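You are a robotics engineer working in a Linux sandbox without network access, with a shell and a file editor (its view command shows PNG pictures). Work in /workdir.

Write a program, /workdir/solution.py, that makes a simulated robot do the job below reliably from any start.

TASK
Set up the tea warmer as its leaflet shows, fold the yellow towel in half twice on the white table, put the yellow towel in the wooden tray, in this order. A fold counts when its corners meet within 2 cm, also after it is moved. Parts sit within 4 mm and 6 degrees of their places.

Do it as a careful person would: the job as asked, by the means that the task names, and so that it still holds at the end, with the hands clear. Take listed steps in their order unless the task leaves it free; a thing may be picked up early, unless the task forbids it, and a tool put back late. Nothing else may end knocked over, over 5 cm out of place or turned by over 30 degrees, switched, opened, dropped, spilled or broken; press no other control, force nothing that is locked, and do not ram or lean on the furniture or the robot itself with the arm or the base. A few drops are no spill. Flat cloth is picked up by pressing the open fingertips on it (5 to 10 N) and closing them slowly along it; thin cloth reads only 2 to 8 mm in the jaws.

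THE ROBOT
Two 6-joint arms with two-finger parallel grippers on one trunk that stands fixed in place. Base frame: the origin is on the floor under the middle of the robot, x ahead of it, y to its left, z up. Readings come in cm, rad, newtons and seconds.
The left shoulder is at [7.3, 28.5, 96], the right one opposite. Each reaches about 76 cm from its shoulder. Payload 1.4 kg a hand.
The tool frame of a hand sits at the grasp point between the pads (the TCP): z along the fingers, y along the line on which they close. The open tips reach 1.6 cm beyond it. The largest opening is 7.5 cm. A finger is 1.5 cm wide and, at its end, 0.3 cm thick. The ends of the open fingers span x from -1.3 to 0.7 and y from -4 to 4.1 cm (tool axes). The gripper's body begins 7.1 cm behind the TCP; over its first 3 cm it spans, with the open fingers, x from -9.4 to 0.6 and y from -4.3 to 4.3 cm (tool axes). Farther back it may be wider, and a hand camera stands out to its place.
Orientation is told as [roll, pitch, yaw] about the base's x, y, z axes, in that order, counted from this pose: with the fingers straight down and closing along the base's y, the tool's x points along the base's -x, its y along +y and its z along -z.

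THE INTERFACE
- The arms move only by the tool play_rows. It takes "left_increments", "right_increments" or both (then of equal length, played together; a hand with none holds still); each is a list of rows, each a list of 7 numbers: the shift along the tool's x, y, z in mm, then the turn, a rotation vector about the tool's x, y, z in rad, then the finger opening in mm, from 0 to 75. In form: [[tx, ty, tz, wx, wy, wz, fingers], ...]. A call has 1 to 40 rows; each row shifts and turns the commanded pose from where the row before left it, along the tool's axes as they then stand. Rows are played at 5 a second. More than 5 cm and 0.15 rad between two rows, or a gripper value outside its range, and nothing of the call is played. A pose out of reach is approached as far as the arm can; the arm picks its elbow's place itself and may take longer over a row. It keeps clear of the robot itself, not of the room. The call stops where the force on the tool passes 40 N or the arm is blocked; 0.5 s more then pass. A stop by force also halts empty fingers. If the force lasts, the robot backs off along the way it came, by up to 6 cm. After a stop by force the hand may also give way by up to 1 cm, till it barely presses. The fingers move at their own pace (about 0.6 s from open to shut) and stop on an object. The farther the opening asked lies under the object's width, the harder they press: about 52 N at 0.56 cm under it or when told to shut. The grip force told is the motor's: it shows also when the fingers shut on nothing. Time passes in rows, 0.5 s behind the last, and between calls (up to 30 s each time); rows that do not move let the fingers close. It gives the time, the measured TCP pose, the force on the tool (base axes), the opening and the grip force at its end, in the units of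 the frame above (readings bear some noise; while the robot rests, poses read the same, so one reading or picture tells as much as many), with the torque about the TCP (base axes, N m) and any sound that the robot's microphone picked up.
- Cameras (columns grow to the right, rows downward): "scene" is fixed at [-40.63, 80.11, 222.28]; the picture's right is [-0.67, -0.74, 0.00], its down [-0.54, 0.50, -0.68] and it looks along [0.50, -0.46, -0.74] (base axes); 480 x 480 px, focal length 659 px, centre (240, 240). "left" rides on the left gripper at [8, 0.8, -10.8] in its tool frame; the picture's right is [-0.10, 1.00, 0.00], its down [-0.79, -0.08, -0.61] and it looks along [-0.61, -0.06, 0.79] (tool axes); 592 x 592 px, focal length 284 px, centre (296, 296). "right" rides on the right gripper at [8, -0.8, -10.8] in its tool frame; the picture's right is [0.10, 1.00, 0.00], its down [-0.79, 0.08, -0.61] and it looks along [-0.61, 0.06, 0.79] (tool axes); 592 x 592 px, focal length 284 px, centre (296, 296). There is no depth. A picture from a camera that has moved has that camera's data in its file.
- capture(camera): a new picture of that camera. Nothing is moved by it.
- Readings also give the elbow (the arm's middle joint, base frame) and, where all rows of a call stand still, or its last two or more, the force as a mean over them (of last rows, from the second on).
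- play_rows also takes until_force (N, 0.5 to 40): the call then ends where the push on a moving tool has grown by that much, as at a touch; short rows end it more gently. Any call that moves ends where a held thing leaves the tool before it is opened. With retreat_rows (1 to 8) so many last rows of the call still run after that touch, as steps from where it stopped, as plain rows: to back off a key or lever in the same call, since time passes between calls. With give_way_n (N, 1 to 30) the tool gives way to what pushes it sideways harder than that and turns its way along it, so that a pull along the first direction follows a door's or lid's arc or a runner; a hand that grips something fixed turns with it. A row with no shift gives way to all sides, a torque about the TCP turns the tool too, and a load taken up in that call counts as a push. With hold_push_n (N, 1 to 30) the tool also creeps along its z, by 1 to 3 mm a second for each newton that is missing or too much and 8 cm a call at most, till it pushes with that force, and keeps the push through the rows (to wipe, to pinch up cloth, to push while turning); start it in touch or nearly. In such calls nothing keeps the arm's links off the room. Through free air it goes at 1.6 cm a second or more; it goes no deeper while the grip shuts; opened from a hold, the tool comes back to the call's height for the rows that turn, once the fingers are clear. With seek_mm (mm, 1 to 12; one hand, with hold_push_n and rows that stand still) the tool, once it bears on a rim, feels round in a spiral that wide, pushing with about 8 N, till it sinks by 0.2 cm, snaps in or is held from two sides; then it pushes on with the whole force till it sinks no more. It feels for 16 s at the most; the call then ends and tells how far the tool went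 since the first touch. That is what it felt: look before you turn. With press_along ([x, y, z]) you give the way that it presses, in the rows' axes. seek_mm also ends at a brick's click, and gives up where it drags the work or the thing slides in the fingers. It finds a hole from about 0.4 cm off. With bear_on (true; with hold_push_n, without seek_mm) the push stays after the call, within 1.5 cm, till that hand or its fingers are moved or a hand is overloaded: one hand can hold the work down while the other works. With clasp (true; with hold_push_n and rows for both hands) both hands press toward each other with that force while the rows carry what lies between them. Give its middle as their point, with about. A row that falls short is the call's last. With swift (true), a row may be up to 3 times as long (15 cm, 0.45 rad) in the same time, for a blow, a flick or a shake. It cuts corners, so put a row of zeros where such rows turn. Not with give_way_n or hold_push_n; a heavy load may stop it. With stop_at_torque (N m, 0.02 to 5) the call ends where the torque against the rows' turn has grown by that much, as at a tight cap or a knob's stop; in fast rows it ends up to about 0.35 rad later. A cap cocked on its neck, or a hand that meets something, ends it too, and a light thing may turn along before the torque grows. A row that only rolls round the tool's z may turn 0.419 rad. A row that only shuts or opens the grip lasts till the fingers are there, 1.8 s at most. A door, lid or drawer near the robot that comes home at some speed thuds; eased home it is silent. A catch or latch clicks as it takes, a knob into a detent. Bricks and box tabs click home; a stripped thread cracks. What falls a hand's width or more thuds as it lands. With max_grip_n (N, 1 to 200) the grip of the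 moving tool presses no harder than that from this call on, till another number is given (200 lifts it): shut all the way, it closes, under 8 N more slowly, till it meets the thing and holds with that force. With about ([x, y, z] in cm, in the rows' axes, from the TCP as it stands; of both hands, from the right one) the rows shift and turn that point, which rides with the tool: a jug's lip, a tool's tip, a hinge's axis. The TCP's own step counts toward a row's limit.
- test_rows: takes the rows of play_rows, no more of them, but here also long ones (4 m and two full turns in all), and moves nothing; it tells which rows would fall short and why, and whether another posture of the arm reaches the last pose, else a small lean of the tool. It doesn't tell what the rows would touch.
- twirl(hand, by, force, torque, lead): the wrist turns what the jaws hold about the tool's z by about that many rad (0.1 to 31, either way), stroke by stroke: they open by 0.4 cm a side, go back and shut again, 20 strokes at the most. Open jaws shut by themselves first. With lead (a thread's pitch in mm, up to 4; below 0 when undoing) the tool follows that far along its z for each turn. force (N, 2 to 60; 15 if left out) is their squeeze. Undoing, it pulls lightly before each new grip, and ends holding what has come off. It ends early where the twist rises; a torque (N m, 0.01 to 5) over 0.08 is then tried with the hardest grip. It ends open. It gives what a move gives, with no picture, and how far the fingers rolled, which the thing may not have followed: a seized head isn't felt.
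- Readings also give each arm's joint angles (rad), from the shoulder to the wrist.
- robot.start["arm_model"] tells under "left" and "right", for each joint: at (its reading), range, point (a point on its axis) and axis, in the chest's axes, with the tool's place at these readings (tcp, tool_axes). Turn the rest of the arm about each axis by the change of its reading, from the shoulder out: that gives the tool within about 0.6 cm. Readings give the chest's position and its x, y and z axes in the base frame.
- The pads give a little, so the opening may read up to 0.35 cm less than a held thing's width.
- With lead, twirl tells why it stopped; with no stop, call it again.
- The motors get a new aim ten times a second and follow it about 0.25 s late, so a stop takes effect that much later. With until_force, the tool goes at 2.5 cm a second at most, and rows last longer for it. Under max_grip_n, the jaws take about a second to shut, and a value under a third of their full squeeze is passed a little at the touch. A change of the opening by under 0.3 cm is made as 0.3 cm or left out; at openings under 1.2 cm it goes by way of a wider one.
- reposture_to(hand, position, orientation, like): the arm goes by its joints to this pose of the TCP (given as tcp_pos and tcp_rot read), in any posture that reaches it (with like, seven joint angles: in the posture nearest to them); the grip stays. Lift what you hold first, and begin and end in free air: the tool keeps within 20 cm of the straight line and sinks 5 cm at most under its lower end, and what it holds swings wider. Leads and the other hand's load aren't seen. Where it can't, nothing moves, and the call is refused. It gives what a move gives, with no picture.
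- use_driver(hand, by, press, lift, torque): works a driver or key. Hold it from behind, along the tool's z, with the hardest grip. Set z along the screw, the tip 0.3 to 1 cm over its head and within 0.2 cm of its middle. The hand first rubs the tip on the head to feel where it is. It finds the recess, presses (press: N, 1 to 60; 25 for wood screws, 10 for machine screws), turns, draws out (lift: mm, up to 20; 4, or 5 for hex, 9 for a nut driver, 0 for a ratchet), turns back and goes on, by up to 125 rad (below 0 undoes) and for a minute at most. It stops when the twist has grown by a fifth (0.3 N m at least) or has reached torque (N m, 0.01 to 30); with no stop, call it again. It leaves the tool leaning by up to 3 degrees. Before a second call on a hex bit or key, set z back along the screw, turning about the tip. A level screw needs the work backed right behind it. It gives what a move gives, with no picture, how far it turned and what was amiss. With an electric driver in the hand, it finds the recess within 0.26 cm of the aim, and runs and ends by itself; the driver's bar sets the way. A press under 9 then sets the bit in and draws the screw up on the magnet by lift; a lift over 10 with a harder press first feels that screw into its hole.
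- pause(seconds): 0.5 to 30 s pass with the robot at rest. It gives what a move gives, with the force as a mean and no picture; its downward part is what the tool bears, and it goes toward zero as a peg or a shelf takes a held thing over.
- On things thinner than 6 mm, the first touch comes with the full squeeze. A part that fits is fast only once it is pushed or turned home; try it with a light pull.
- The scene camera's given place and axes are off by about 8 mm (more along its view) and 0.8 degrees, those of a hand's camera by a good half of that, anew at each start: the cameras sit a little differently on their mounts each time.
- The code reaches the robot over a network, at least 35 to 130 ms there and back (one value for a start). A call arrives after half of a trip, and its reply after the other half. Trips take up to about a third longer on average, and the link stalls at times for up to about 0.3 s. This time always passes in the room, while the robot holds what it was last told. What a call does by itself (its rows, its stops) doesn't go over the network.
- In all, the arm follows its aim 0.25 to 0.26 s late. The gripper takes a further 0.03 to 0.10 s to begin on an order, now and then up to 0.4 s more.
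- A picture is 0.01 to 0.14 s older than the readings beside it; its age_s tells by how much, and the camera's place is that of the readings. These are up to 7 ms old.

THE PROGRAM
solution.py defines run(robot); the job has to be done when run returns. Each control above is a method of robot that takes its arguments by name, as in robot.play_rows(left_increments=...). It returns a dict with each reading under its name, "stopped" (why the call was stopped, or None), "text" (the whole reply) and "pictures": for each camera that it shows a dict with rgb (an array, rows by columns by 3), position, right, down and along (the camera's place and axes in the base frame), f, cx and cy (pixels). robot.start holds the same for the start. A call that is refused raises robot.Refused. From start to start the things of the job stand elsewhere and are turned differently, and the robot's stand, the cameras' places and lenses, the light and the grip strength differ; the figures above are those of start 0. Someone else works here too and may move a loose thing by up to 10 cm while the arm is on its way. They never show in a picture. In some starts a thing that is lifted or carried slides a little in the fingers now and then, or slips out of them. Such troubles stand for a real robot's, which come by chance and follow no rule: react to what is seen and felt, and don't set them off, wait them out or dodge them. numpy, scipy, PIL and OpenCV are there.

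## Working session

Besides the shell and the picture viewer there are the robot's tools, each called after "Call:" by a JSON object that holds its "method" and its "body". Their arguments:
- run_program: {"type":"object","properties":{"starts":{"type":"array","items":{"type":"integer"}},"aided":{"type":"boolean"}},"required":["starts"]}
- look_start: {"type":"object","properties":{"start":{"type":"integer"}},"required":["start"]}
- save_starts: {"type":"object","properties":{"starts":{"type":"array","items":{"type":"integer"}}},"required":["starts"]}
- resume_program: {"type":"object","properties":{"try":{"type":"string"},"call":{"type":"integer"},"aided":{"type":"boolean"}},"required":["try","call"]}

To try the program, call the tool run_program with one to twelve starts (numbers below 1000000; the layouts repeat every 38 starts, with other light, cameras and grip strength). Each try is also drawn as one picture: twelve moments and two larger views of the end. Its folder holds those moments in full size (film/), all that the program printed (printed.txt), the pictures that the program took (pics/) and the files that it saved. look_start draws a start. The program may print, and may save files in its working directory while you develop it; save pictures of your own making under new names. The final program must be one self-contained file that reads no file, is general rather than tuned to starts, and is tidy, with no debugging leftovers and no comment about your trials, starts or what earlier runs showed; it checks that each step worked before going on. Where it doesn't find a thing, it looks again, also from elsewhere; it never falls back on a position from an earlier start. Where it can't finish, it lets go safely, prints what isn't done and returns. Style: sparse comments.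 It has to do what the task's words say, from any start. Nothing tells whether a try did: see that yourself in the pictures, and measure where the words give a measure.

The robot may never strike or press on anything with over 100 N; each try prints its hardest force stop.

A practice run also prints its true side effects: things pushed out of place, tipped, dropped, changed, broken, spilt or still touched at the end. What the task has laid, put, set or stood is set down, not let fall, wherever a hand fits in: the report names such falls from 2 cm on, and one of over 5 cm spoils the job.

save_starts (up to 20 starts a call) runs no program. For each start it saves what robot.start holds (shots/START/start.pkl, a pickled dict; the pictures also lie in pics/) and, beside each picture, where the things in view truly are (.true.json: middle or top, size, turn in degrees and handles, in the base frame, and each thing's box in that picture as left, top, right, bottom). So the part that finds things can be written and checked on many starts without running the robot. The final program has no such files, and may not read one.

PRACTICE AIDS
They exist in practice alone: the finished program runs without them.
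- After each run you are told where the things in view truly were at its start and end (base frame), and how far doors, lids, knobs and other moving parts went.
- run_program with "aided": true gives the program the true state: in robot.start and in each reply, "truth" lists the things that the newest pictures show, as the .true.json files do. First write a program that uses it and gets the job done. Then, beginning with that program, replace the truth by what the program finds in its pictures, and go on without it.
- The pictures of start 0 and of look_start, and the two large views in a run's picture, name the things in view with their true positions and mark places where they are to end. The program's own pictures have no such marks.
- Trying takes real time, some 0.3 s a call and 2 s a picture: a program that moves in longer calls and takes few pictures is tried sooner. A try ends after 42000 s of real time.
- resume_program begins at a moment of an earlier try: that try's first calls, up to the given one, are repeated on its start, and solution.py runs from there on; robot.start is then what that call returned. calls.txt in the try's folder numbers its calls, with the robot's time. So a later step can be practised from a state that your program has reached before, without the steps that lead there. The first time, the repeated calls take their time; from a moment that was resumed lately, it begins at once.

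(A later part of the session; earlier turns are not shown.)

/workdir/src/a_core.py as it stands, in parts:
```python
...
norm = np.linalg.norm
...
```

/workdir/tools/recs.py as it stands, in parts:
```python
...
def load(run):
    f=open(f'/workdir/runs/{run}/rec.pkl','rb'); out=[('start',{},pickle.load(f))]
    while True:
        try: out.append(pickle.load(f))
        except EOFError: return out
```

```bash
cd /workdir && sed -n 1008,1400p solution.py
```

```text
# ---------------------------------------------------------------- the tea warmer

# In the leaflet's order: what a part goes on and how high over that; the gripped width, the fingertips' height on the
# part and their distance from its axis; spare opening, grip force, the hand's best lean, and how far off it may be let go.
Step = namedtuple('Step', 'base seat width tip back spare force lean miss')
STEPS = {
    'tealight': Step('warmer', 0.6, 3.8, 0.65, 0.0, 1.4, 14, 15, 0.16),
    'grate': Step('warmer', 4.2, 4.64, 0.25, 0.0, 1.2, 35, 15, 0.22),
    'teapot': Step('warmer', 5.38, 1.2, 5.5, 6.1, 2.0, 200, 28, 0.22),
    'ginger': Step('teapot', 0.5, 2.14, 0.8, 0.0, 1.4, 10, 18, 0.8),
    'infuser': Step('teapot', 3.0, 6.4, 5.25, 0.0, 1.1, 20, 15, 0.3),
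    'ball': Step('infuser', 0.15, 3.2, 1.05, 0.0, 1.3, 7, 18, 0.8),
    'lid': Step('infuser', 5.2, 2.24, 2.5, 0.0, 1.6, 25, 15, 0.22),
}
CONTENTS = ('ginger', 'ball')
# How far the soft arm shifts a part, outward and to the left, as its seat takes the load, and again as the fingers open.
CREEP = {'teapot': (0.075, -0.05, 0.0), 'infuser': (-0.025, 0.0, 0.0), 'lid': (0.035, 0.0, 0.0)}
SEARCH_POSES = [(36, -36, 99, 0, 15), (28, -42, 97, -10, 5), (30, -22, 96, 15, 8), (44, -46, 96, -20, 25),
                (27, -58, 96, -25, 5), (44, -22, 96, 20, 25), (24, -28, 95, 0, 0), (28, -6, 95, 30, 8),
                (42, -60, 94, -35, 25), (42, -6, 94, 35, 25)]
FINGERTIP = np.array([0.65, 0.0, 1.57])
FREE_YAWS = np.arange(-90.0, 91, 10)
QUARTERS = np.array([-90.0, 0, 90])


def grip_pose(origin, step, yaw, lean):
    tip = origin + UP * step.tip - heading(yaw) * (step.back + max(0.15, 0.65 * (1 - lean / 35)))
    return aim(tip - aim(0, yaw, lean)[:3, :3] @ FINGERTIP, yaw, lean)


class TeaWarmer:
    def __init__(self, worker):
        self.worker, self.world, self.things, self.arm = worker, worker.world, worker.things, worker.right
        self.warmer = self.things['warmer']
        self.loose = [self.things[name] for name in ('warmer', 'teapot', 'grate', 'lid', 'tealight', 'ball', 'infuser', 'ginger')]
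        self.placed, self.riders, self.perches = [], {}, {}

    # -- finding

    def missing(self):
        return [thing for thing in self.loose if thing.pose is None]

    def search(self, view, thing, needed):
        far = 72 if self.warmer.pose is None else min(72, self.warmer.pose[0, 3] + 13)
        places = [((18, -78), (far, 14), TABLE + 0.3 * (thing.name == 'ball'))]
        places += [(p[:2] - 6, p[:2] + 6, p[2]) for p in self.perches.get(thing, ())]
        found = any(self.world.find(view, self.arm, thing, *place, needed) for place in places)
        if found:
            self.recall_riders(thing)
        return found

    def recall_riders(self, base):
        for rider, T in self.riders.pop(base, {}).items():
            self.world.put(rider, base.pose @ T, ON_TABLE, self.arm)

    def forget_riders(self, base):
        for rider in self.riders.get(base, ()):
            rider.pose = rider.holder = None

    def look(self, *watched):
        """Takes a picture; loose parts that are no longer where they were are searched for anew."""
        view = self.worker.look(self.arm, *watched)
        for thing in self.loose:
            former = thing.pose
            doubtful = (thing in view.lost and thing.holder is None and former[2, 3] < TABLE + 3
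                        and (thing in watched or view.sizes[thing] > 40))
            if doubtful and thing is self.warmer:
                if any(view.met.get(rider, 0) > 0.65 for rider in self.placed):
                    continue
                base = upright(former[:3, 3], wrap(yaw_of(former) + 45, 90) - 45)
                self.riders[thing] = {rider: inv(base) @ rider.pose for rider in self.placed if rider.pose is not None}
                self.forget_riders(thing)
            urgent = former is None or thing in (*watched, self.warmer)
            if (doubtful or former is None) and not self.search(view, thing, 0.42 if urgent else 0.7) and not urgent:
                thing.pose = former
        ball, dish = self.things['ball'], self.things['dish']
        if ball.pose is not None and ball.holder is None and (dish.pose is None or norm((ball.pose - dish.pose)[:2, 3]) < 2):
            dish.pose = pose(np.r_[ball.pose[:2, 3], TABLE])
        return view

    def survey(self, least=0):
        for count, (x, y, z, yaw, lean) in enumerate(SEARCH_POSES * 2):
            if count >= least and not self.missing():
                return
            self.worker.travel(self.arm, aim((x, y, z - 4 * (count >= len(SEARCH_POSES))), yaw, lean))
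            self.look()
        if self.missing():
            raise Failed('cannot find the ' + ', '.join(thing.name for thing in self.missing()))

    def study(self, thing, yaws, least):
        """Close views, till so many of them bear out how the part is turned."""
        for yaw in yaws:
            self.survey()
            self.worker.travel(self.arm, self.worker.viewpoint(self.arm, thing.pose[:3, 3] + 5 * UP, 22 if thing is self.warmer else 26, yaw))
            view = self.look(thing)
            if thing.pose is None or view.met.get(thing, 1) < 0.5:
                continue
            turns = self.world.turns(view, self.arm, thing)
            others = [T for T in turns if abs(wrap(yaw_of(T) - yaw_of(thing.pose), thing.symmetry)) > 3.5]
            if others:
                self.world.best_of(view, self.arm, thing, others, keep=True)
            least -= len(others) < len(turns)
            if not least:
                break
        self.survey()

    # -- planning

    def goal(self, thing):
        """The part's seat, as near to the warmer's axis as its play there allows."""
        step = STEPS[thing.name]
        base = self.things[step.base].pose[:3, 3]
        miss = (self.warmer.pose[:3, 3] - base) * [1, 1, 0]
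        return base + unit(miss) * min(norm(miss), 0.14) + UP * step.seat

    def creep(self, thing):
        return turn(UP * np.radians(self.arm.bearing(self.warmer.pose[:3, 3]))) @ CREEP.get(thing.name, np.zeros(3))

    def offset(self, thing):
        """From its place: x, y, z, turn and tilt."""
        turned = wrap(yaw_of(thing.place) - yaw_of(self.warmer.pose), 90) if thing.symmetry else 0.0
        return np.r_[thing.place[:3, 3] - self.goal(thing), turned, tilt_of(thing.place)]

    def merits(self, thing, at, yaws, lean, spare, skip, rise=5):
        """How good each yaw of the hand is for holding the part there; negative where it would touch or not reach."""
        arm, step = self.arm, STEPS[thing.name]
        poses = [grip_pose(at, step, yaw, lean) for yaw in yaws]
        room = np.minimum(arm.room(poses), arm.room([raised(T, rise) for T in poses]) + 0.03)
        clear = np.min([self.world.clearance([raised(T, h) for T in poses], step.width + spare, skip) for h in (0, 2, 4)], axis=0)
        return (1 + np.minimum(clear, 1.5) + 8 * np.minimum(clear - 0.5, 0) + 4 * np.minimum(room, 0.2) - 20 * (room < 0.03)
                - abs(yaws - arm.bearing(at) / 2) / 150 - abs(lean - step.lean) / 60 + 3 * np.minimum(arm.body_room(poses) - 1, 0))

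    def spare(self, thing):
        inside = thing.name == 'tealight' and norm((thing.pose - self.warmer.pose)[:2, 3]) < 3
        return 0.7 if inside else STEPS[thing.name].spare

    def grips(self, thing):
        """Merit, yaw and lean of the ways to pick the part, best first."""
        step, own = STEPS[thing.name], yaw_of(thing.pose)
        yaws = {'grate': wrap(own + 45, 90) + QUARTERS, 'teapot': wrap(np.array([own + 180]))}.get(thing.name, FREE_YAWS)
        leans = range(20, 41, 5) if step.back else range(-10, 46, 5)
        return sorted(((merit, yaw, lean) for lean in leans for yaw, merit in
                       zip(yaws, self.merits(thing, thing.pose[:3, 3], yaws, lean, self.spare(thing), [thing]))), reverse=True)

    def access(self, pot, yaw):
        """The merit of picking the worst placed of the remaining parts once the pot stands on the warmer."""
        actual, pot.pose = pot.pose, upright(self.goal(pot), yaw)
        near = [thing for thing in self.loose if thing not in (pot, self.warmer) and norm((thing.pose - pot.pose)[:2, 3]) < 18]
        merit = min([self.grips(thing)[0][0] for thing in near] + [2.5])
        pot.pose = actual
        return merit

    def plan(self, thing):
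        """Chooses the hand's yaw for picking, its yaw for placing and its lean."""
        step, base_yaw, own_yaw = STEPS[thing.name], yaw_of(self.warmer.pose), yaw_of(thing.pose)
        at, rise = self.goal(thing) + UP * 4 * (thing.name in CONTENTS), 9 if thing.name == 'infuser' else 5
        plans, known, access = [], {}, {}
        for merit, yaw, lean in self.grips(thing)[:50]:
            yaws = wrap(yaw + base_yaw - own_yaw, 90) + QUARTERS if thing.symmetry else FREE_YAWS
            if (lean, round(yaws[0])) not in known:
                known[lean, round(yaws[0])] = self.merits(thing, at, yaws, lean, 0.6, [thing, self.warmer, *self.placed], rise)
            total = np.minimum(merit, known[lean, round(yaws[0])])
            total += (total > 0) * (merit + known[lean, round(yaws[0])] - abs(yaws - yaw) / 300)
            for i in np.flatnonzero(total > 0) if step.back else ():
                if i not in access:
                    access[i] = self.access(thing, yaws[i] + 180)
                total[i] += 3 * max(access[i], 0) + 0.4 * (yaws[i] > 0)
            plans.append((total.max(), yaw, yaws[total.argmax()], lean))
        for merit, yaw, place_yaw, lean in sorted(plans, reverse=True):
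            if merit > 0 and self.worker.reaches(self.arm, grip_pose(thing.pose[:3, 3], step, yaw, lean)):
                return yaw, place_yaw, lean
        raise Failed('no room to grip the ' + thing.name)

    # -- handling

    def pick(self, thing, yaw, lean):
        """Grips and lifts the part; false if it has moved away or was missed."""
        worker, arm, step = self.worker, self.arm, STEPS[thing.name]
        planned = thing.pose
        arm.opening = opening = min(7.5, step.width + self.spare(thing))

        def target(height):
            turned = wrap(yaw_of(thing.pose) - yaw_of(planned)) if thing.symmetry else 0
            return raised(grip_pose(thing.pose[:3, 3], step, yaw + turned, lean), height)

        worker.travel(arm, arm.within_reach([target(6)])[0])
        for height in (2.5, 0.9, 0.0, None):
            self.look(thing)
            if self.missing() or norm((thing.pose - planned)[:3, 3]) > 1.0 or height is None and arm.pose[2, 3] > target(0.6)[2, 3]:
                worker.lift(arm, 4)
                return False
            if height is not None:
                worker.move(arm, target(height), 1.0)
            if not height:
                worker.settle(arm, target(0), 0.25)
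        worker.jaws(arm, 0, 0, 0, max_grip_n=step.force)
        if abs(arm.width - step.width + 0.1) > (0.7 if thing.name in CONTENTS else 0.45):
            worker.jaws(arm, opening)
            worker.lift(arm, 4)
            return False
        arm.held, arm.thing = arm.width, thing
        riders = [part for part in self.placed if step.back and part.name in ('infuser', 'lid')]
        self.riders[thing] = {rider: inv(thing.pose) @ rider.pose for rider in riders}
        for part in thing, *riders:
            self.world.hold(part, arm)
        thing.pose = shifted(thing.pose, [0, -apply(thing.pose, (step.back, 0, step.tip))[1], 0])
        self.look(thing)
        arm.load, arm.load_at = 0.35 * (thing.name == 'teapot'), apply(thing.pose, 4 * UP)
        up = arm.within_reach([raised(arm.pose, 2.0)])[0]
        for _ in range(3 if arm.load else 1):
            worker.move(arm, up, 0.6)
        return True

    def hand_for(self, thing, yaw, height):
        """The tool pose that holds the part level, that high over its place."""
        place, tool = thing.place, self.arm.pose
        level = turn(np.cross(place[:3, 2], UP)) if thing.name not in CONTENTS else np.eye(3)
        swing = yaw - hand_yaw(tool)
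        if thing.symmetry:
            swing += wrap(yaw_of(self.warmer.pose) - yaw_of(place) - swing, 90)
        R = turn(UP * np.radians(swing)) @ level @ tool[:3, :3]
        return pose(self.goal(thing) - 2 * self.creep(thing) + UP * height - R @ thing.pose[:3, 3], R)

    def watch(self, thing):
        """Looks at the held part and at what it goes on."""
        self.look(thing, self.things[STEPS[thing.name].base])
        if self.warmer.pose is None:
            raise Moved
        return self.offset(thing)

    def align(self, thing, yaw, height):
        self.worker.move(self.arm, self.hand_for(thing, yaw, height + 0.7), 1.0)
        for _ in range(5):
            offset = self.watch(thing)
            fine = 0.25 if thing.name in CONTENTS else 0.1
            if norm((offset[:3] + 2 * self.creep(thing))[:2]) < fine and abs(offset[3]) < 0.8 and offset[2] < height + 0.25:
                return
            self.worker.settle(self.arm, self.hand_for(thing, yaw, height), 0.8 * fine, 0.25, 3)

    def centre_infuser(self, lid, yaw):
        """The infuser has some play in the pot; the half inserted lid draws it toward the middle."""
        infuser, play = self.things['infuser'], 0.33
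        for _ in range(3):
            miss = self.offset(infuser)[:3] * [1, 1, 0]
            if norm(miss) < 0.17:
                return
            self.worker.move(self.arm, self.hand_for(lid, yaw, 0.35), 0.3, until_force=7)
            if self.watch(lid)[2] < 0.65:
                shift = (self.goal(infuser) - self.goal(lid) + 2 * self.creep(lid) - play * unit(miss)) * [1, 1, 0]
                self.worker.move(self.arm, shifted(self.hand_for(lid, yaw, self.offset(lid)[2]), shift), 0.2)
                self.watch(lid)
                drawn = max(0.0, (infuser.pose - lid.place)[:3, 3] @ unit(miss) - play)
                infuser.pose = shifted(infuser.pose, -drawn * unit(miss))
                self.worker.move(self.arm, self.hand_for(lid, yaw, self.offset(lid)[2]), 0.2)
                self.watch(lid)

    def put_down(self, thing, yaw):
        worker, arm, step = self.worker, self.arm, STEPS[thing.name]
        entry = max(0.0, self.things[step.base].height - step.seat)
        opening = min(7.5, step.width + 0.6)
        self.look(thing)
        self.survey()
        worker.travel(arm, arm.within_reach([self.hand_for(thing, yaw, entry + 2)])[0])
        self.watch(thing)
        for _ in range(4):
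            hover = 0.8 if thing.name == 'tealight' else entry + 0.4
            self.align(thing, yaw, hover)
            if thing.name == 'lid':
                self.centre_infuser(thing, yaw)
            heights = np.arange(0, 7, 0.1)
            seated = self.hand_for(thing, yaw, 0)
            room = self.world.clearance([raised(seated, h) for h in heights], opening, [thing], fingers=FINGER[::3])
            drop = max(heights[room < (0.25 if thing.name in CONTENTS else 0.08)] + 0.1, default=0.0)
            for height in np.linspace(drop or -0.1, hover, int((hover - drop) / 2) + 2)[-2::-1]:
                stopped = worker.move(arm, self.hand_for(thing, yaw, height), 0.3, until_force=7)
                offset = self.watch(thing)
                if stopped:
                    break
            if (drop + 0.4 if drop else 0.2) < offset[2] < drop + 1.0:
                worker.move(arm, self.hand_for(thing, yaw, drop + 0.15 if drop else -0.15), 0.2, until_force=7)
                offset = self.watch(thing)
            if offset[2] < drop + (0.75 if drop else 0.22) and norm((offset[:3] + self.creep(thing))[:2]) < step.miss:
                break
        rest = upright(np.r_[thing.place[:2, 3], self.goal(thing)[2]], yaw_of(thing.place))
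        worker.jaws(arm, opening, opening)
        arm.load = 0.0
        self.world.put(thing, rest, (0.2, 0.2, 0.2, 0.03, 0.03, 0.02), arm)
        self.recall_riders(thing)
        if thing.name in CONTENTS:
            worker.jaws(arm, opening, 1.5)
            thing.pose = None
        self.loose.remove(thing)
        self.placed.append(thing)
        worker.lift(arm, max(entry - drop, 0) + 4, 1.0)

    def deliver(self, thing, yaw):
        """Puts the held part in its place, or else brings it back."""
        source, trouble = self.arm.pose, Failed('cannot keep track of the warmer')
        for _ in range(3):
            try:
                return self.put_down(thing, yaw)
            except Moved:
                continue
            except Failed as error:
                trouble = error
                break
        self.worker.travel(self.arm, source)
        raise trouble

    def sits(self, thing, yaws=(None, 0, -30)):
        """Whether any of the views shows the part in its place; if none shows it at all, it counts as lost."""
        slant, tilt, seen = 5, 3, False
        if thing.name == 'lid':  # it stands out from the pot only when seen from the side
            self.things['infuser'].covered, yaws, slant, tilt = True, (30, 0, -30, 50), 38, 5.5
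        across, askew = (0.28, 4) if thing is self.placed[-1] else (0.37, 5.5)
        if thing.name != 'teapot':  # seats centre the other parts
            across = 0.6
        for yaw in yaws:
            if yaw is not None:
                self.survey()
                self.worker.travel(self.arm, self.worker.viewpoint(self.arm, thing.pose[:3, 3] + UP * thing.height, 18, yaw, slant))
            if self.look(thing).met.get(thing, 0) > 0.55 and not self.missing():
                offset, seen = abs(self.offset(thing)), True
                if norm(offset[:2]) < across and offset[2] < 0.35 and offset[3] < askew and offset[4] < tilt:
                    return True
        self.things['infuser'].covered &= thing.name != 'lid'
        if not seen:
            thing.pose, self.perches[thing] = None, [self.goal(thing)]
        return False

    def fell_in(self, thing):
        """After a slip: notes what the part may have landed on, and whether it has simply dropped into the pot."""
        arm, last = self.arm, thing.place[:3, 3]
        arm.held, arm.thing, arm.load, thing.pose, thing.holder = None, None, 0.0, None, None
        self.forget_riders(thing)
        seat = [] if self.warmer.pose is None else [self.goal(thing)]
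        tops = [other.pose[:3, 3] + UP * other.height for other in self.world.known()]
        self.perches[thing] = [p for p in seat + tops if norm((p - last)[:2]) < 12]
        self.worker.lift(arm, 7)
        if thing.name not in CONTENTS or not any(norm((p - last)[:2]) < 1.2 for p in seat):
            return False
        self.loose.remove(thing)
        self.placed.append(thing)
        return True

    def place(self, thing):
        for _ in range(6):
            self.survey()
            if thing.name == 'teapot':
                self.study(thing, (0, -30, 30), 1)
            self.things['infuser'].fixed = thing.name == 'lid'  # mostly hidden parts are not followed any more
            self.warmer.fixed = self.things['grate'].fixed = self.things['teapot'] in self.placed
            yaw, place_yaw, lean = self.plan(thing)
            try:
                if not self.pick(thing, yaw, lean):
                    continue
                self.deliver(thing, place_yaw)
            except Slipped:
                if not self.fell_in(thing):
                    continue
            if thing.name == 'ball' and not self.sits(self.things['infuser']):
                raise Failed('the infuser has shifted')
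            if thing.name in CONTENTS or self.sits(thing):
                return
            self.placed.remove(thing)
            self.loose.append(thing)
        raise Failed('the %s is not in its place' % thing.name)

    def keep_seated(self, pot):
        """What goes into the pot may nudge it; it is then set down anew, with all that it holds."""
        if not self.sits(pot):
            self.placed.remove(pot)
            self.loose.append(pot)
            self.place(pot)

    def set_up(self):
        self.survey(3)
        self.study(self.warmer, (-30, 30, 0, -50, 50), 2)
        for name, step in STEPS.items():
            self.place(self.things[name])
            self.warmer.pinned = self.things['grate'].pinned = name != 'tealight'  # the pot will hide how they are turned
            if step.base != 'warmer':
                self.keep_seated(self.things['teapot'])
        for thing in self.placed + [self.warmer]:
            thing.fixed = True
        self.worker.park(self.arm)

    def check(self):
        self.arm.opening = 7.5
        for name in ('teapot', 'lid'):
            if not self.sits(self.things[name], (0, -30, 30)):
                raise Failed('the %s has shifted' % name)
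```

```bash
cd /workdir && cat > /tmp/m114.py <<'E'
import numpy as np, itertools
C={231:[[48.2,34.9,75.2],[47.7,36.4,74.6],[47.2,36.4,74.7],[47.8,36.1,75.0]],
232:[[48.6,36.2,75.4],[49.0,35.8,74.6],[48.3,35.9,74.7],[48.7,36.3,75.0]],
233:[[38.2,26.0,75.3],[39.1,26.0,74.6],[38.5,26.1,74.7],[38.6,25.7,75.1]],
234:[[35.0,19.0,75.3],[35.5,19.7,74.6],[34.5,19.7,74.7],[35.4,18.8,75.0]],
235:[[37.3,20.5,75.3],[38.6,20.8,74.6],[37.8,20.9,74.7],[37.7,21.3,74.9]],
236:[[48.4,20.0,75.3],[49.1,19.6,74.6],[48.3,19.7,74.7],[48.5,19.5,75.0]],
237:[[39.1,20.0,75.3],[39.2,20.5,74.6],[38.6,20.7,74.7],[38.9,20.8,75.0]],
238:[[39.5,16.1,75.2],[39.8,16.7,74.6],[39.1,17.2,74.8],[39.4,17.5,75.0]],
239:[[33.1,31.2,75.2],[34.6,30.3,74.6],[33.8,30.6,74.8],[33.9,31.4,75.0]],
240:[[34.9,26.4,75.3],[36.0,25.7,74.6],[35.0,26.1,74.8],[35.6,26.7,75.0]],
241:[[42.0,30.6,75.3],[42.1,30.8,74.6],[41.5,31.0,74.8],[42.2,31.6,75.0]],
242:[[49.2,14.7,75.3],[49.2,15.5,74.6],[48.6,15.5,74.7],[49.1,15.2,75.0]]}
for s,c in C.items():
    c=np.array(c); print(s, round(max(np.linalg.norm(a-b) for a,b in itertools.combinations(c,2)),2))
E
python /tmp/m114.py; wc -c runs/114_*/printed.txt
```

```text
231 1.87
232 0.98
233 1.14
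234 1.31
235 1.51
236 1.07
237 1.05
238 1.42
239 1.85
240 1.48
241 1.06
242 1.17
0 runs/114_start231/printed.txt
0 runs/114_start232/printed.txt
0 runs/114_start233/printed.txt
0 runs/114_start234/printed.txt
0 runs/114_start235/printed.txt
0 runs/114_start236/printed.txt
0 runs/114_start237/printed.txt
0 runs/114_start238/printed.txt
0 runs/114_start239/printed.txt
0 runs/114_start240/printed.txt
0 runs/114_start241/printed.txt
0 runs/114_start242/printed.txt
0 total
```

View /workdir/runs/114_start236/film.png

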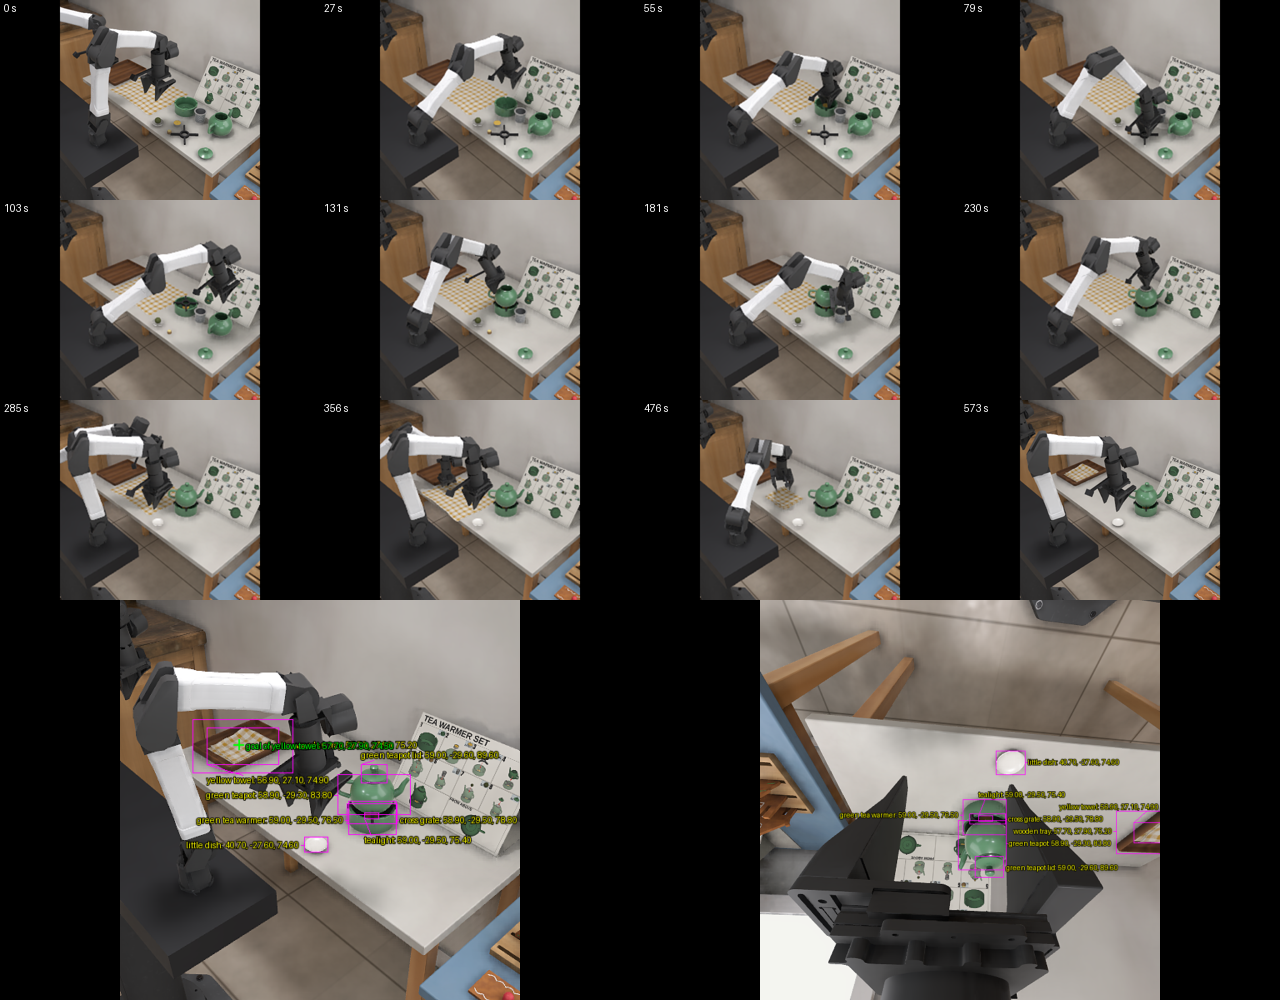

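```bash
cd /workdir && find . -iname '*leaf*' | grep -v '^./runs/1[01][0-9]' | head -20; ls; ls keep; grep -n "Thing(\|symmetry" solution.py | head -30; sed -n 300,390p solution.py
```

```text
__pycache__
dev
keep
pics
runs
shots
solution.py
src
start0
tools
view
final_v1.py
306:    def __init__(self, name, colour, outlined, plain=(), marks=(), symmetry=0, cut=None):
307:        self.name, self.colour, self.outlined, self.symmetry = name, colour, outlined, symmetry
361:        Thing('warmer', 'green', [lathe([(0, 0), (5.9, 0), (6.19, 0.25), (6.2, 4.8), (6.13, 5), (5.59, 5)])],
364:        Thing('grate', 'black', [lathe([(1.6, 0), (2.32, 0), (2.32, 1.15), (1.6, 1.15), (1.6, 0), (1.61, 0)]),
366:        Thing('teapot', 'green',
373:        Thing('lid', 'green',
377:        Thing('tealight', 'yellow', [], [lathe([(0, 0), (1.9, 0), (1.9, 1.6), (0, 1.6)])], [ring(1.82, 1.56, YELLOW)]),
378:        Thing('ball', 'olive', [lathe(ball)]),
379:        Thing('ginger', 'yellow', [lathe([(0, 0), (0.9, 0), (1.07, 0.5), (1.06, 1.1), (0.88, 1.6), (0, 1.6)])]),
380:        Thing('infuser', 'grey', [],
383:        Thing('tray', 'brown', [tray_wall(yaw, *sizes) for yaw, sizes in zip((0, 90, 180, 270), [(13.5, 10.5), (10.5, 13.5)] * 2)],
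385:        Thing('dish', 'white', [], [lathe([(0, 0), (1.8, 0), (3.0, 1.1), (1.5, 0.4), (0, 0.4)])]),
572:            ways = np.diag([1, 1, 0, 0, 0, 0.1 * bool(thing.symmetry and not thing.pinned)])
762:            E = thing.edges(view.pose[:3, 3] - tile, 1 if thing.symmetry in (90, 360) else None)
790:            yaws, scores = np.arange(0, thing.symmetry, thing.symmetry / 90), []
815:        return [upright(thing.pose[:3, 3], yaw + more) for more in range(0, thing.symmetry, 180)]
826:            if thing.symmetry:
1106:            others = [T for T in turns if abs(wrap(yaw_of(T) - yaw_of(thing.pose), thing.symmetry)) > 3.5]
1128:        turned = wrap(yaw_of(thing.place) - yaw_of(self.warmer.pose), 90) if thing.symmetry else 0.0
1166:            yaws = wrap(yaw + base_yaw - own_yaw, 90) + QUARTERS if thing.symmetry else FREE_YAWS
1190:            turned = wrap(yaw_of(thing.pose) - yaw_of(planned)) if thing.symmetry else 0
1226:        if thing.symmetry:
    return np.c_[points, np.tile(np.r_[unit(b - a), outward, channel], (len(points), 1))]


class Thing:
    """A rigid part. Its pose is that of its bottom centre, in the world or in the hand that holds it."""

    def __init__(self, name, colour, outlined, plain=(), marks=(), symmetry=0, cut=None):
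        self.name, self.colour, self.outlined, self.symmetry = name, colour, outlined, symmetry
        self.cut = cut or (lambda X, margin: np.zeros(len(X), bool))
        self.marks = np.vstack([np.zeros((0, 12)), *marks])
        cloud = np.vstack([points.reshape(-1, 3) for points, _ in (*outlined, *plain)])
        self.cloud = thinned(cloud[~self.cut(cloud, 0.0)], 0.1)
        self.radius, self.height = norm(self.cloud[:, :2], axis=1).max(), self.cloud[:, 2].max()
        self.tree = cKDTree(thinned(self.cloud, 0.2))
        self.pose, self.holder = None, None
        self.covered = self.fixed = self.pinned = False

    @property
    def place(self):
        return self.pose if self.holder is None else self.holder.pose @ self.pose

    def edges(self, eye, surfaces=None):
        """Rows of point, normal across the line of sight, and colour channel (zero on an outline)."""
        rows = []
        for points, normals in self.outlined[:surfaces]:
            facing = np.einsum('ijk,ijk->ij', normals, eye - points)
            for a, b in ((np.s_[:-1], np.s_[1:]), (np.s_[:, :-1], np.s_[:, 1:])):
                flips = facing[a] * facing[b] < 0
                w = (facing[a][flips] / (facing[a][flips] - facing[b][flips]))[:, None]
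                p, n = (v[a][flips] * (1 - w) + v[b][flips] * w for v in (points, normals))
                rows.append(np.c_[p, unit(n), 0 * p][~self.cut(p, 0.3)])
        p, tangent, outward, channel = np.split(self.marks, 4, axis=1)
        n = unit(np.cross(tangent, eye - p))
        rows.append(np.c_[p, n * np.sign((n * outward).sum(1))[:, None], channel])
        return np.vstack(rows)


def thinned(cloud, size):
    return cloud[np.unique(np.round(cloud / size).astype(np.int64) @ [1, 1 << 12, 1 << 24], return_index=True)[1]]


def all_things():
    def notches(X, margin):
        glossy_side = (abs(X[:, 2] - 2.5) < 2.1) & (margin > 0)
        return glossy_side | (abs(X[:, :2]).min(1) < 0.52 + margin) & (X[:, 2] > 4.2) & (norm(X[:, :2], axis=1) > 5)

    def underside(X, margin):
        return (X[:, 2] < 2.0) & (margin > 0)

    def joints(X, margin):
        return (abs(X[:, :2]).min(1) < 0.4 + margin) & (abs(norm(X[:, :2], axis=1) - 2.4) < margin)

    def tray_corners(X, margin):
        return (abs(X[:, :2]) > np.array([13.5, 10.5]) - 6 * margin).all(1)

    quarters = [(heading(yaw), heading(yaw + 90)) for yaw in (0, 90, 180, 270)]
    rim = ring(5.59, 5.0, DARK)
    notch_sides = [stroke(u * 5.68 + v * s * 0.52 + 5 * UP, u * 6.04 + v * s * 0.52 + 5 * UP, v * s, EITHER)
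                   for u, v in quarters for s in (1, -1)]
    ball = [(1.6 * np.sin(a), 1.6 * (1 - np.cos(a))) for a in np.linspace(0, np.pi, 17)]
    things = [
        Thing('warmer', 'green', [lathe([(0, 0), (5.9, 0), (6.19, 0.25), (6.2, 4.8), (6.13, 5), (5.59, 5)])],
              [lathe([(5.59, 5), (5.59, 0.6), (2.36, 0.6), (2.36, 1), (2.11, 1), (2.11, 0.6), (0, 0.6)])],
              [rim[~notches(rim[:, :3], 0.3)], *notch_sides], 90, notches),
        Thing('grate', 'black', [lathe([(1.6, 0), (2.32, 0), (2.32, 1.15), (1.6, 1.15), (1.6, 0), (1.61, 0)]),
                                 *(bar(yaw, 2.3, 6.6, 0.385, 1.15) for yaw in (0, 90, 180, 270))], (), (), 90, joints),
        Thing('teapot', 'green',
              [lathe([(0, 0), (3.66, 0), (5.0, 1), (5.62, 2), (5.76, 3), (5.75, 4), (5.64, 5), (5.32, 6), (4.67, 7),
                      (3.56, 8), (3.15, 8.2), (3.28, 8.3), (3.28, 8.8), (2.94, 8.8)]),
               tube([(4.9, 6.9, 0.55), (7.6, 7.1, 0.55), (8.7, 6.4, 0.55), (9.0, 5, 0.55), (8.7, 3.7, 0.55),
                     (7.9, 3.1, 0.55), (5.8, 2.4, 0.55)]),
               tube([(-5.5, 3.5, 1.02), (-7.3, 5.1, 0.8), (-8.1, 7, 0.6), (-8.95, 8.3, 0.47)])],
              [lathe([(2.94, 8.8), (2.94, 8)]), lathe([(3.5, 0.5), (0, 0.5)])], [ring(2.94, 8.8, DARK)], 360, underside),
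        Thing('lid', 'green',
              [lathe([(2.2, 0.8), (3.29, 0.8), (3.29, 1.0), (2.0, 1.85), (0.65, 2.4)]),
               lathe([(0.65, 2.4), (0.65, 2.65), (1.12, 2.95), (1.12, 3.35), (0.6, 3.8), (0, 3.8)])],
              [lathe([(0, 0), (2.2, 0), (2.2, 0.8)])]),
        Thing('tealight', 'yellow', [], [lathe([(0, 0), (1.9, 0), (1.9, 1.6), (0, 1.6)])], [ring(1.82, 1.56, YELLOW)]),
        Thing('ball', 'olive', [lathe(ball)]),
        Thing('ginger', 'yellow', [lathe([(0, 0), (0.9, 0), (1.07, 0.5), (1.06, 1.1), (0.88, 1.6), (0, 1.6)])]),
        Thing('infuser', 'grey', [],
              [lathe([(0, 0), (2.63, 0), (2.63, 5.8), (3.2, 5.8), (3.2, 6), (2.53, 6), (2.53, 0.15), (0, 0.15)])],
              [ring(2.53, 6, DARK), ring(3.19, 6, EITHER)]),
        Thing('tray', 'brown', [tray_wall(yaw, *sizes) for yaw, sizes in zip((0, 90, 180, 270), [(13.5, 10.5), (10.5, 13.5)] * 2)],
              [(block((-13, -10, 0.5), (13, 10, 0.5), 0.15), None)], (), 180, tray_corners),
        Thing('dish', 'white', [], [lathe([(0, 0), (1.8, 0), (3.0, 1.1), (1.5, 0.4), (0, 0.4)])]),
    ]
    return {thing.name: thing for thing in things}


# One finger, in the tool frame: x, distance outward from the gripping face, z.
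```

```bash
cd /workdir && ls -t view | tail -60 | tr '\n' ' '; echo; ls runs/114_start236/pics | head -8; cat runs/114_start236/pics/$(ls runs/114_start236/pics | grep json | head -1) | head -c 600
cat > /tmp/leaf.py <<'E'
import json,glob,numpy as np,cv2
best=[]
for run,c in (('114_start236',(78.9,-43,85.4)),('114_start234',(68.9,-43,85.4)),('114_start240',(63.9,-38,85.4))):
    c=np.array(c)
    for f in glob.glob(f'runs/{run}/pics/*right*.json'):
        j=json.load(open(f))
        try: p=np.array(j['position']); a=np.array(j['along'])
        except Exception as e: print(j.keys()); raise
        d=c-p; cos=d@a/np.linalg.norm(d)
        best.append((cos/np.linalg.norm(d)**.3,cos,np.linalg.norm(d),f))
for b in sorted(best,reverse=True)[:6]: print(b)
E
python /tmp/leaf.py
```

```text
m.png m1.png a.png b.png scenes3.png scenes2.png scenes1.png scenes0.png 
000_left.json
000_left.png
000_right.json
000_right.png
000_scene.json
000_scene.png
001_left.json
001_left.png
{"position": [19.17, 3.01, 107.52], "right": [0.0993, 0.9951, 0.0008], "down": [0.7839, -0.0787, 0.616], "along": [0.613, -0.0606, -0.7878], "f": 284.0, "cx": 296.0, "cy": 296.0, "age_s": 0.038}(np.float64(0.3315533872023884), np.float64(0.9750972668377271), np.float64(36.44586259097183), 'runs/114_start240/pics/180_right.json')
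(np.float64(0.32800550625759844), np.float64(0.9797670941009697), np.float64(38.383011867231055), 'runs/114_start236/pics/014_right.json')
(np.float64(0.3262824741097755), np.float64(0.9642338328884574), np.float64(37.036396962987645), 'runs/114_start234/pics/086_right.json')
(np.float64(0.32444721810789967), np.float64(0.9389939046852481), np.float64(34.545837665339654), 'runs/114_start240/pics/014_right.json')
(np.float64(0.3220560584068078), np.float64(0.9267962146842975), np.float64(33.898144491992475), 'runs/114_start234/pics/019_right.json')
(np.float64(0.3197760959929879), np.float64(0.9466521660038247), np.float64(37.251873778375234), 'runs/114_start240/pics/076_right.json')
```

```bash
cd /workdir && cat > /tmp/leaf2.py <<'E'
import json,glob,numpy as np,cv2
best=[]
for run,c in (('114_start236',(78.9,-43,85.4)),('114_start234',(68.9,-43,85.4)),('114_start240',(63.9,-38,85.4)),('114_start239',(63.9,-33,85.4)),('114_start233',(68.9,-38,85.4))):
    c=np.array(c)
    for f in glob.glob(f'runs/{run}/pics/*right*.json'):
        j=json.load(open(f))
        p=np.array(j['position']); a=np.array(j['along']); dn=np.array(j['down']); r=np.array(j['right'])
        d=c-p; z=d@a; u=296+284*(d@r)/z; v=296+284*(d@dn)/z
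        if z>0 and 150<u<440 and 90<v<270: best.append((round(z,1),round(u),round(v),f))
best.sort()
for b in best[:8]: print(b)
ims=[cv2.resize(cv2.imread(b[3].replace('.json','.png'))[:400],None,fx=1.4,fy=1.4,interpolation=cv2.INTER_CUBIC) for b in best[:16:4]]
cv2.imwrite('view/leaflet_check.png',np.vstack([np.hstack(ims[:2]),np.hstack(ims[2:4])]))
E
python /tmp/leaf2.py
```

```text
(np.float64(34.3), 171, 265, 'runs/114_start236/pics/420_right.json')
(np.float64(34.9), 177, 269, 'runs/114_start236/pics/177_right.json')
(np.float64(35.4), 180, 262, 'runs/114_start236/pics/175_right.json')
(np.float64(36.1), 182, 242, 'runs/114_start236/pics/190_right.json')
(np.float64(36.1), 182, 243, 'runs/114_start236/pics/189_right.json')Traceback (most recent call last):
  File "/tmp/leaf2.py", line 13, in <module>
    cv2.imwrite('view/leaflet_check.png',np.vstack([np.hstack(ims[:2]),np.hstack(ims[2:4])]))
                                                                       ~~~~~~~~~^^^^^^^^^^
    return _nx.concatenate(arrs, 1, dtype=dtype, casting=casting)
           ~~~~~~~~~~~~~~~^^^^^^^^^^^^^^^^^^^^^^^^^^^^^^^^^^^^^^^
ValueError: need at least one array to concatenate
```

View /workdir/view/leaflet_check.png

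```text
The path /workdir/view/leaflet_check.png does not exist. Please provide a valid path.
```

```bash
cd /workdir && cat > /tmp/leaf3.py <<'E'
import numpy as np,cv2
fs=['runs/114_start236/pics/420_right.png','runs/114_start236/pics/177_right.png','runs/114_start240/pics/180_right.png','runs/114_start236/pics/014_right.png']
ims=[cv2.resize(cv2.imread(f)[::-1,::-1][130:],None,fx=1.4,fy=1.4,interpolation=cv2.INTER_CUBIC) for f in fs]
cv2.imwrite('view/leaflet_check.png',np.vstack([np.hstack(ims[:2]),np.hstack(ims[2:4])]))
E
python /tmp/leaf3.py
```

```text
(no output)
```

View /workdir/view/leaflet_check.png

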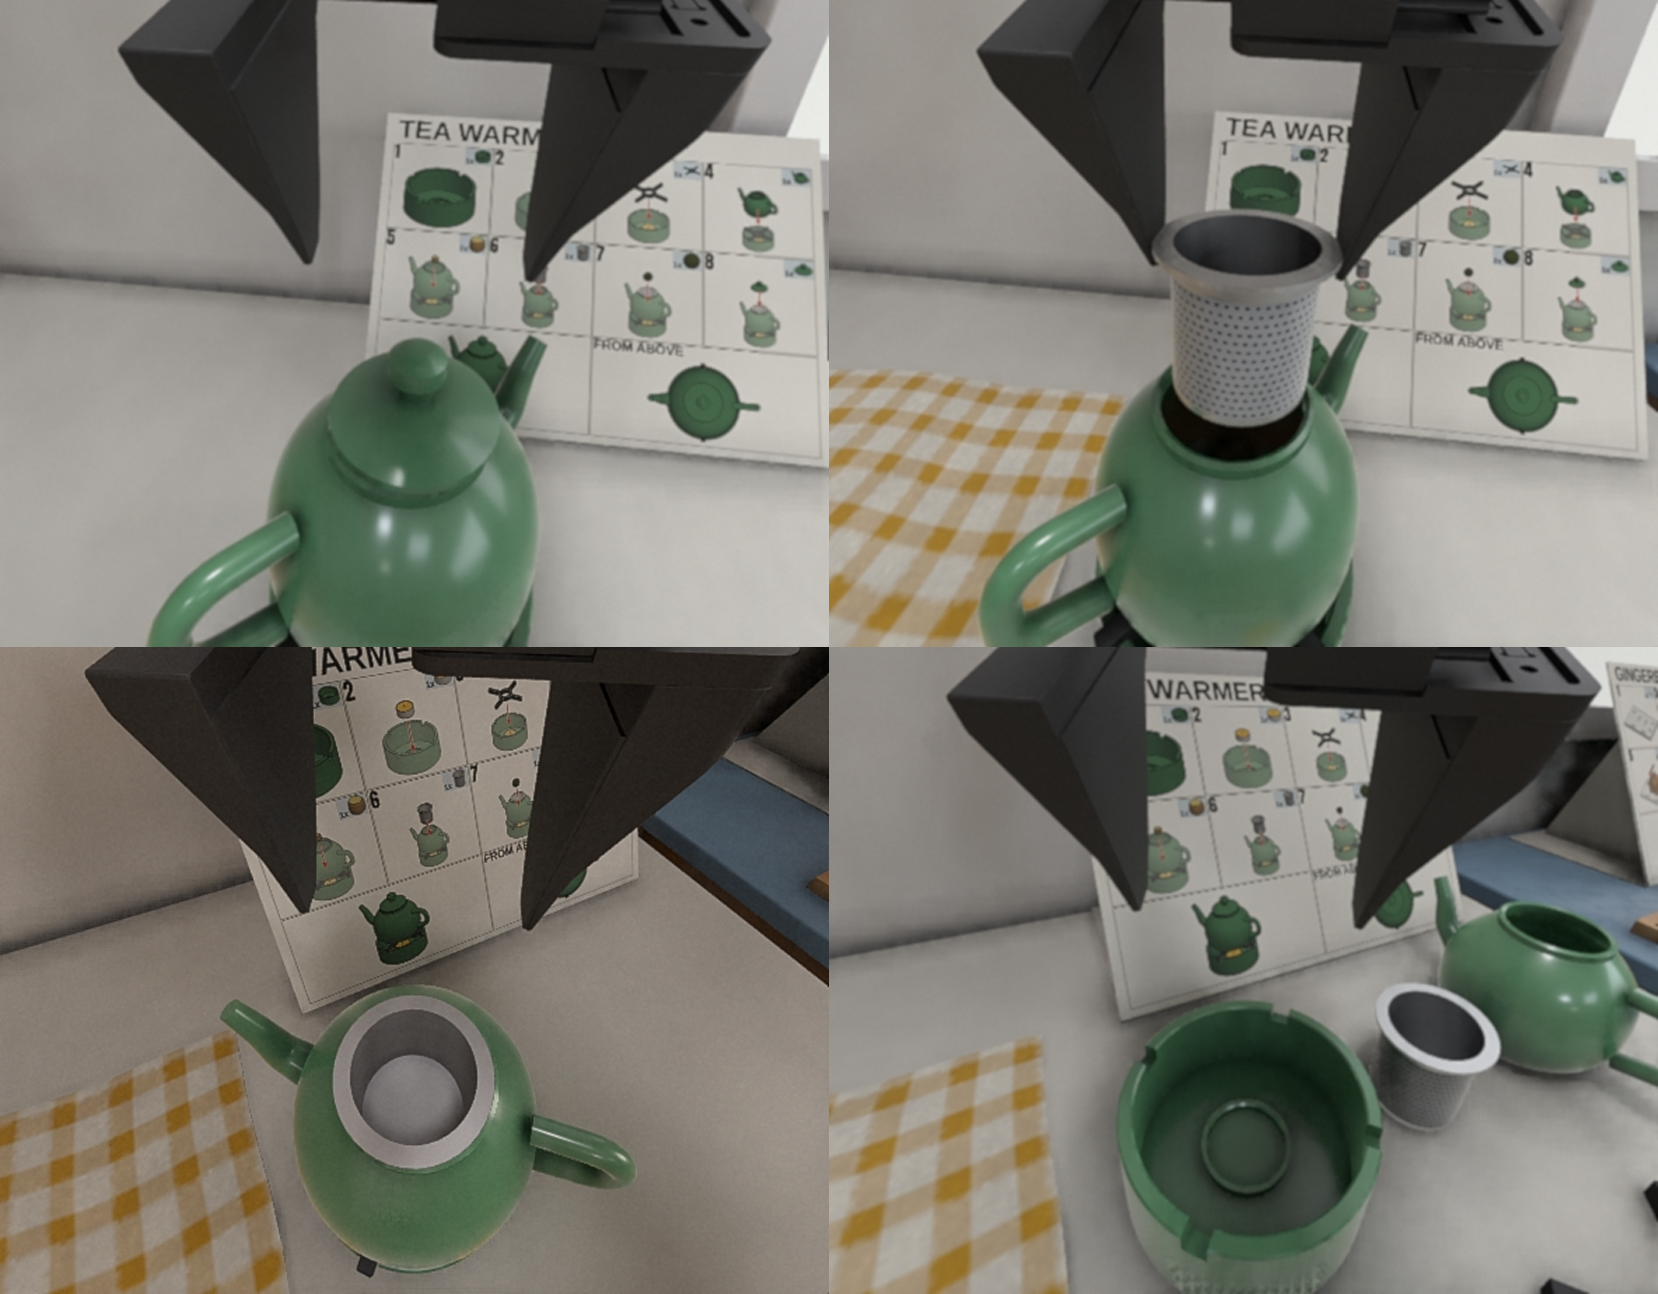

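```bash
cd /workdir && cat > /tmp/mont.py <<'E'
import json,glob,numpy as np,cv2
W={231:(54,-14.5),232:(54,-14.5),233:(48.9,-24.6),234:(49,-29.5),235:(54,-29.5),236:(59,-29.5),237:(49,-29.5),238:(54,-34.5),239:(44,-19.5),240:(44,-24.5),241:(54,-19.5),242:(59,-34.5)}
T={231:(53.4,43.7),232:(54.6,43.7),233:(46.8,33.4),234:(41.7,28.1),235:(46.8,27.4),236:(57.7,27.9),237:(47.6,27.5),238:(49.3,23.7),239:(41.5,37.7),240:(44.9,32.7),241:(50.3,37.3),242:(56.5,23.6)}
def proj(f,c):
    j=json.load(open(f)); d=np.array(c)-j['position']; z=d@j['along']
    return 296+j['f']*(d@j['right'])/z,296+j['f']*(d@j['down'])/z,z,d
def crop(f,u,v,r,size,label):
    im=cv2.getRectSubPix(cv2.imread(f.replace('.json','.png')),(int(2*r),int(2*r)),(float(u),float(v)))
    im=cv2.resize(im[::-1,::-1],(size,size),interpolation=cv2.INTER_CUBIC)
    cv2.putText(im,label,(2,12),0,0.4,(0,0,255),1); return im
ims=[]
for s in T:
    f=sorted(glob.glob(f'runs/114_start{s}/pics/*left*.json'))[-1]
    u,v,z,_=proj(f,(*T[s],75)); ims.append(crop(f,u,v,min(290,284*20/z),320,str(s)))
cv2.imwrite('view/towels114.png',np.vstack([np.hstack(ims[i:i+4]) for i in (0,4,8)]))
rows=[]
for s in W:
    fs=sorted(glob.glob(f'runs/114_start{s}/pics/*right*.json')); c=[]
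    for f in fs:
        u,v,z,d=proj(f,(*W[s],88))
        n=int(f.split('/')[-1][:3])
        if z>5 and 60<u<530 and 30<v<380 and n>100 and np.linalg.norm(d)<26: c.append((n,f,u,v,z,-d[2]/np.linalg.norm(d)))
    groups=[]
    for e in c:
        if groups and e[0]-groups[-1][-1][0]<8: groups[-1].append(e)
        else: groups.append([e])
    pick=[]
    for g in groups[:6]:
        pick+= [g[max(0,len(g)-3)], g[-1]]
    row=[crop(f,u,v,284*5/z,128,f'{s}:{n}') for n,f,u,v,z,_ in pick][:12]
    row+=[np.zeros((128,128,3),np.uint8)]*(12-len(row)); rows.append(np.hstack(row))
cv2.imwrite('view/pots114.png',np.vstack(rows))
E
python /tmp/mont.py
```

```text
(no output)
```

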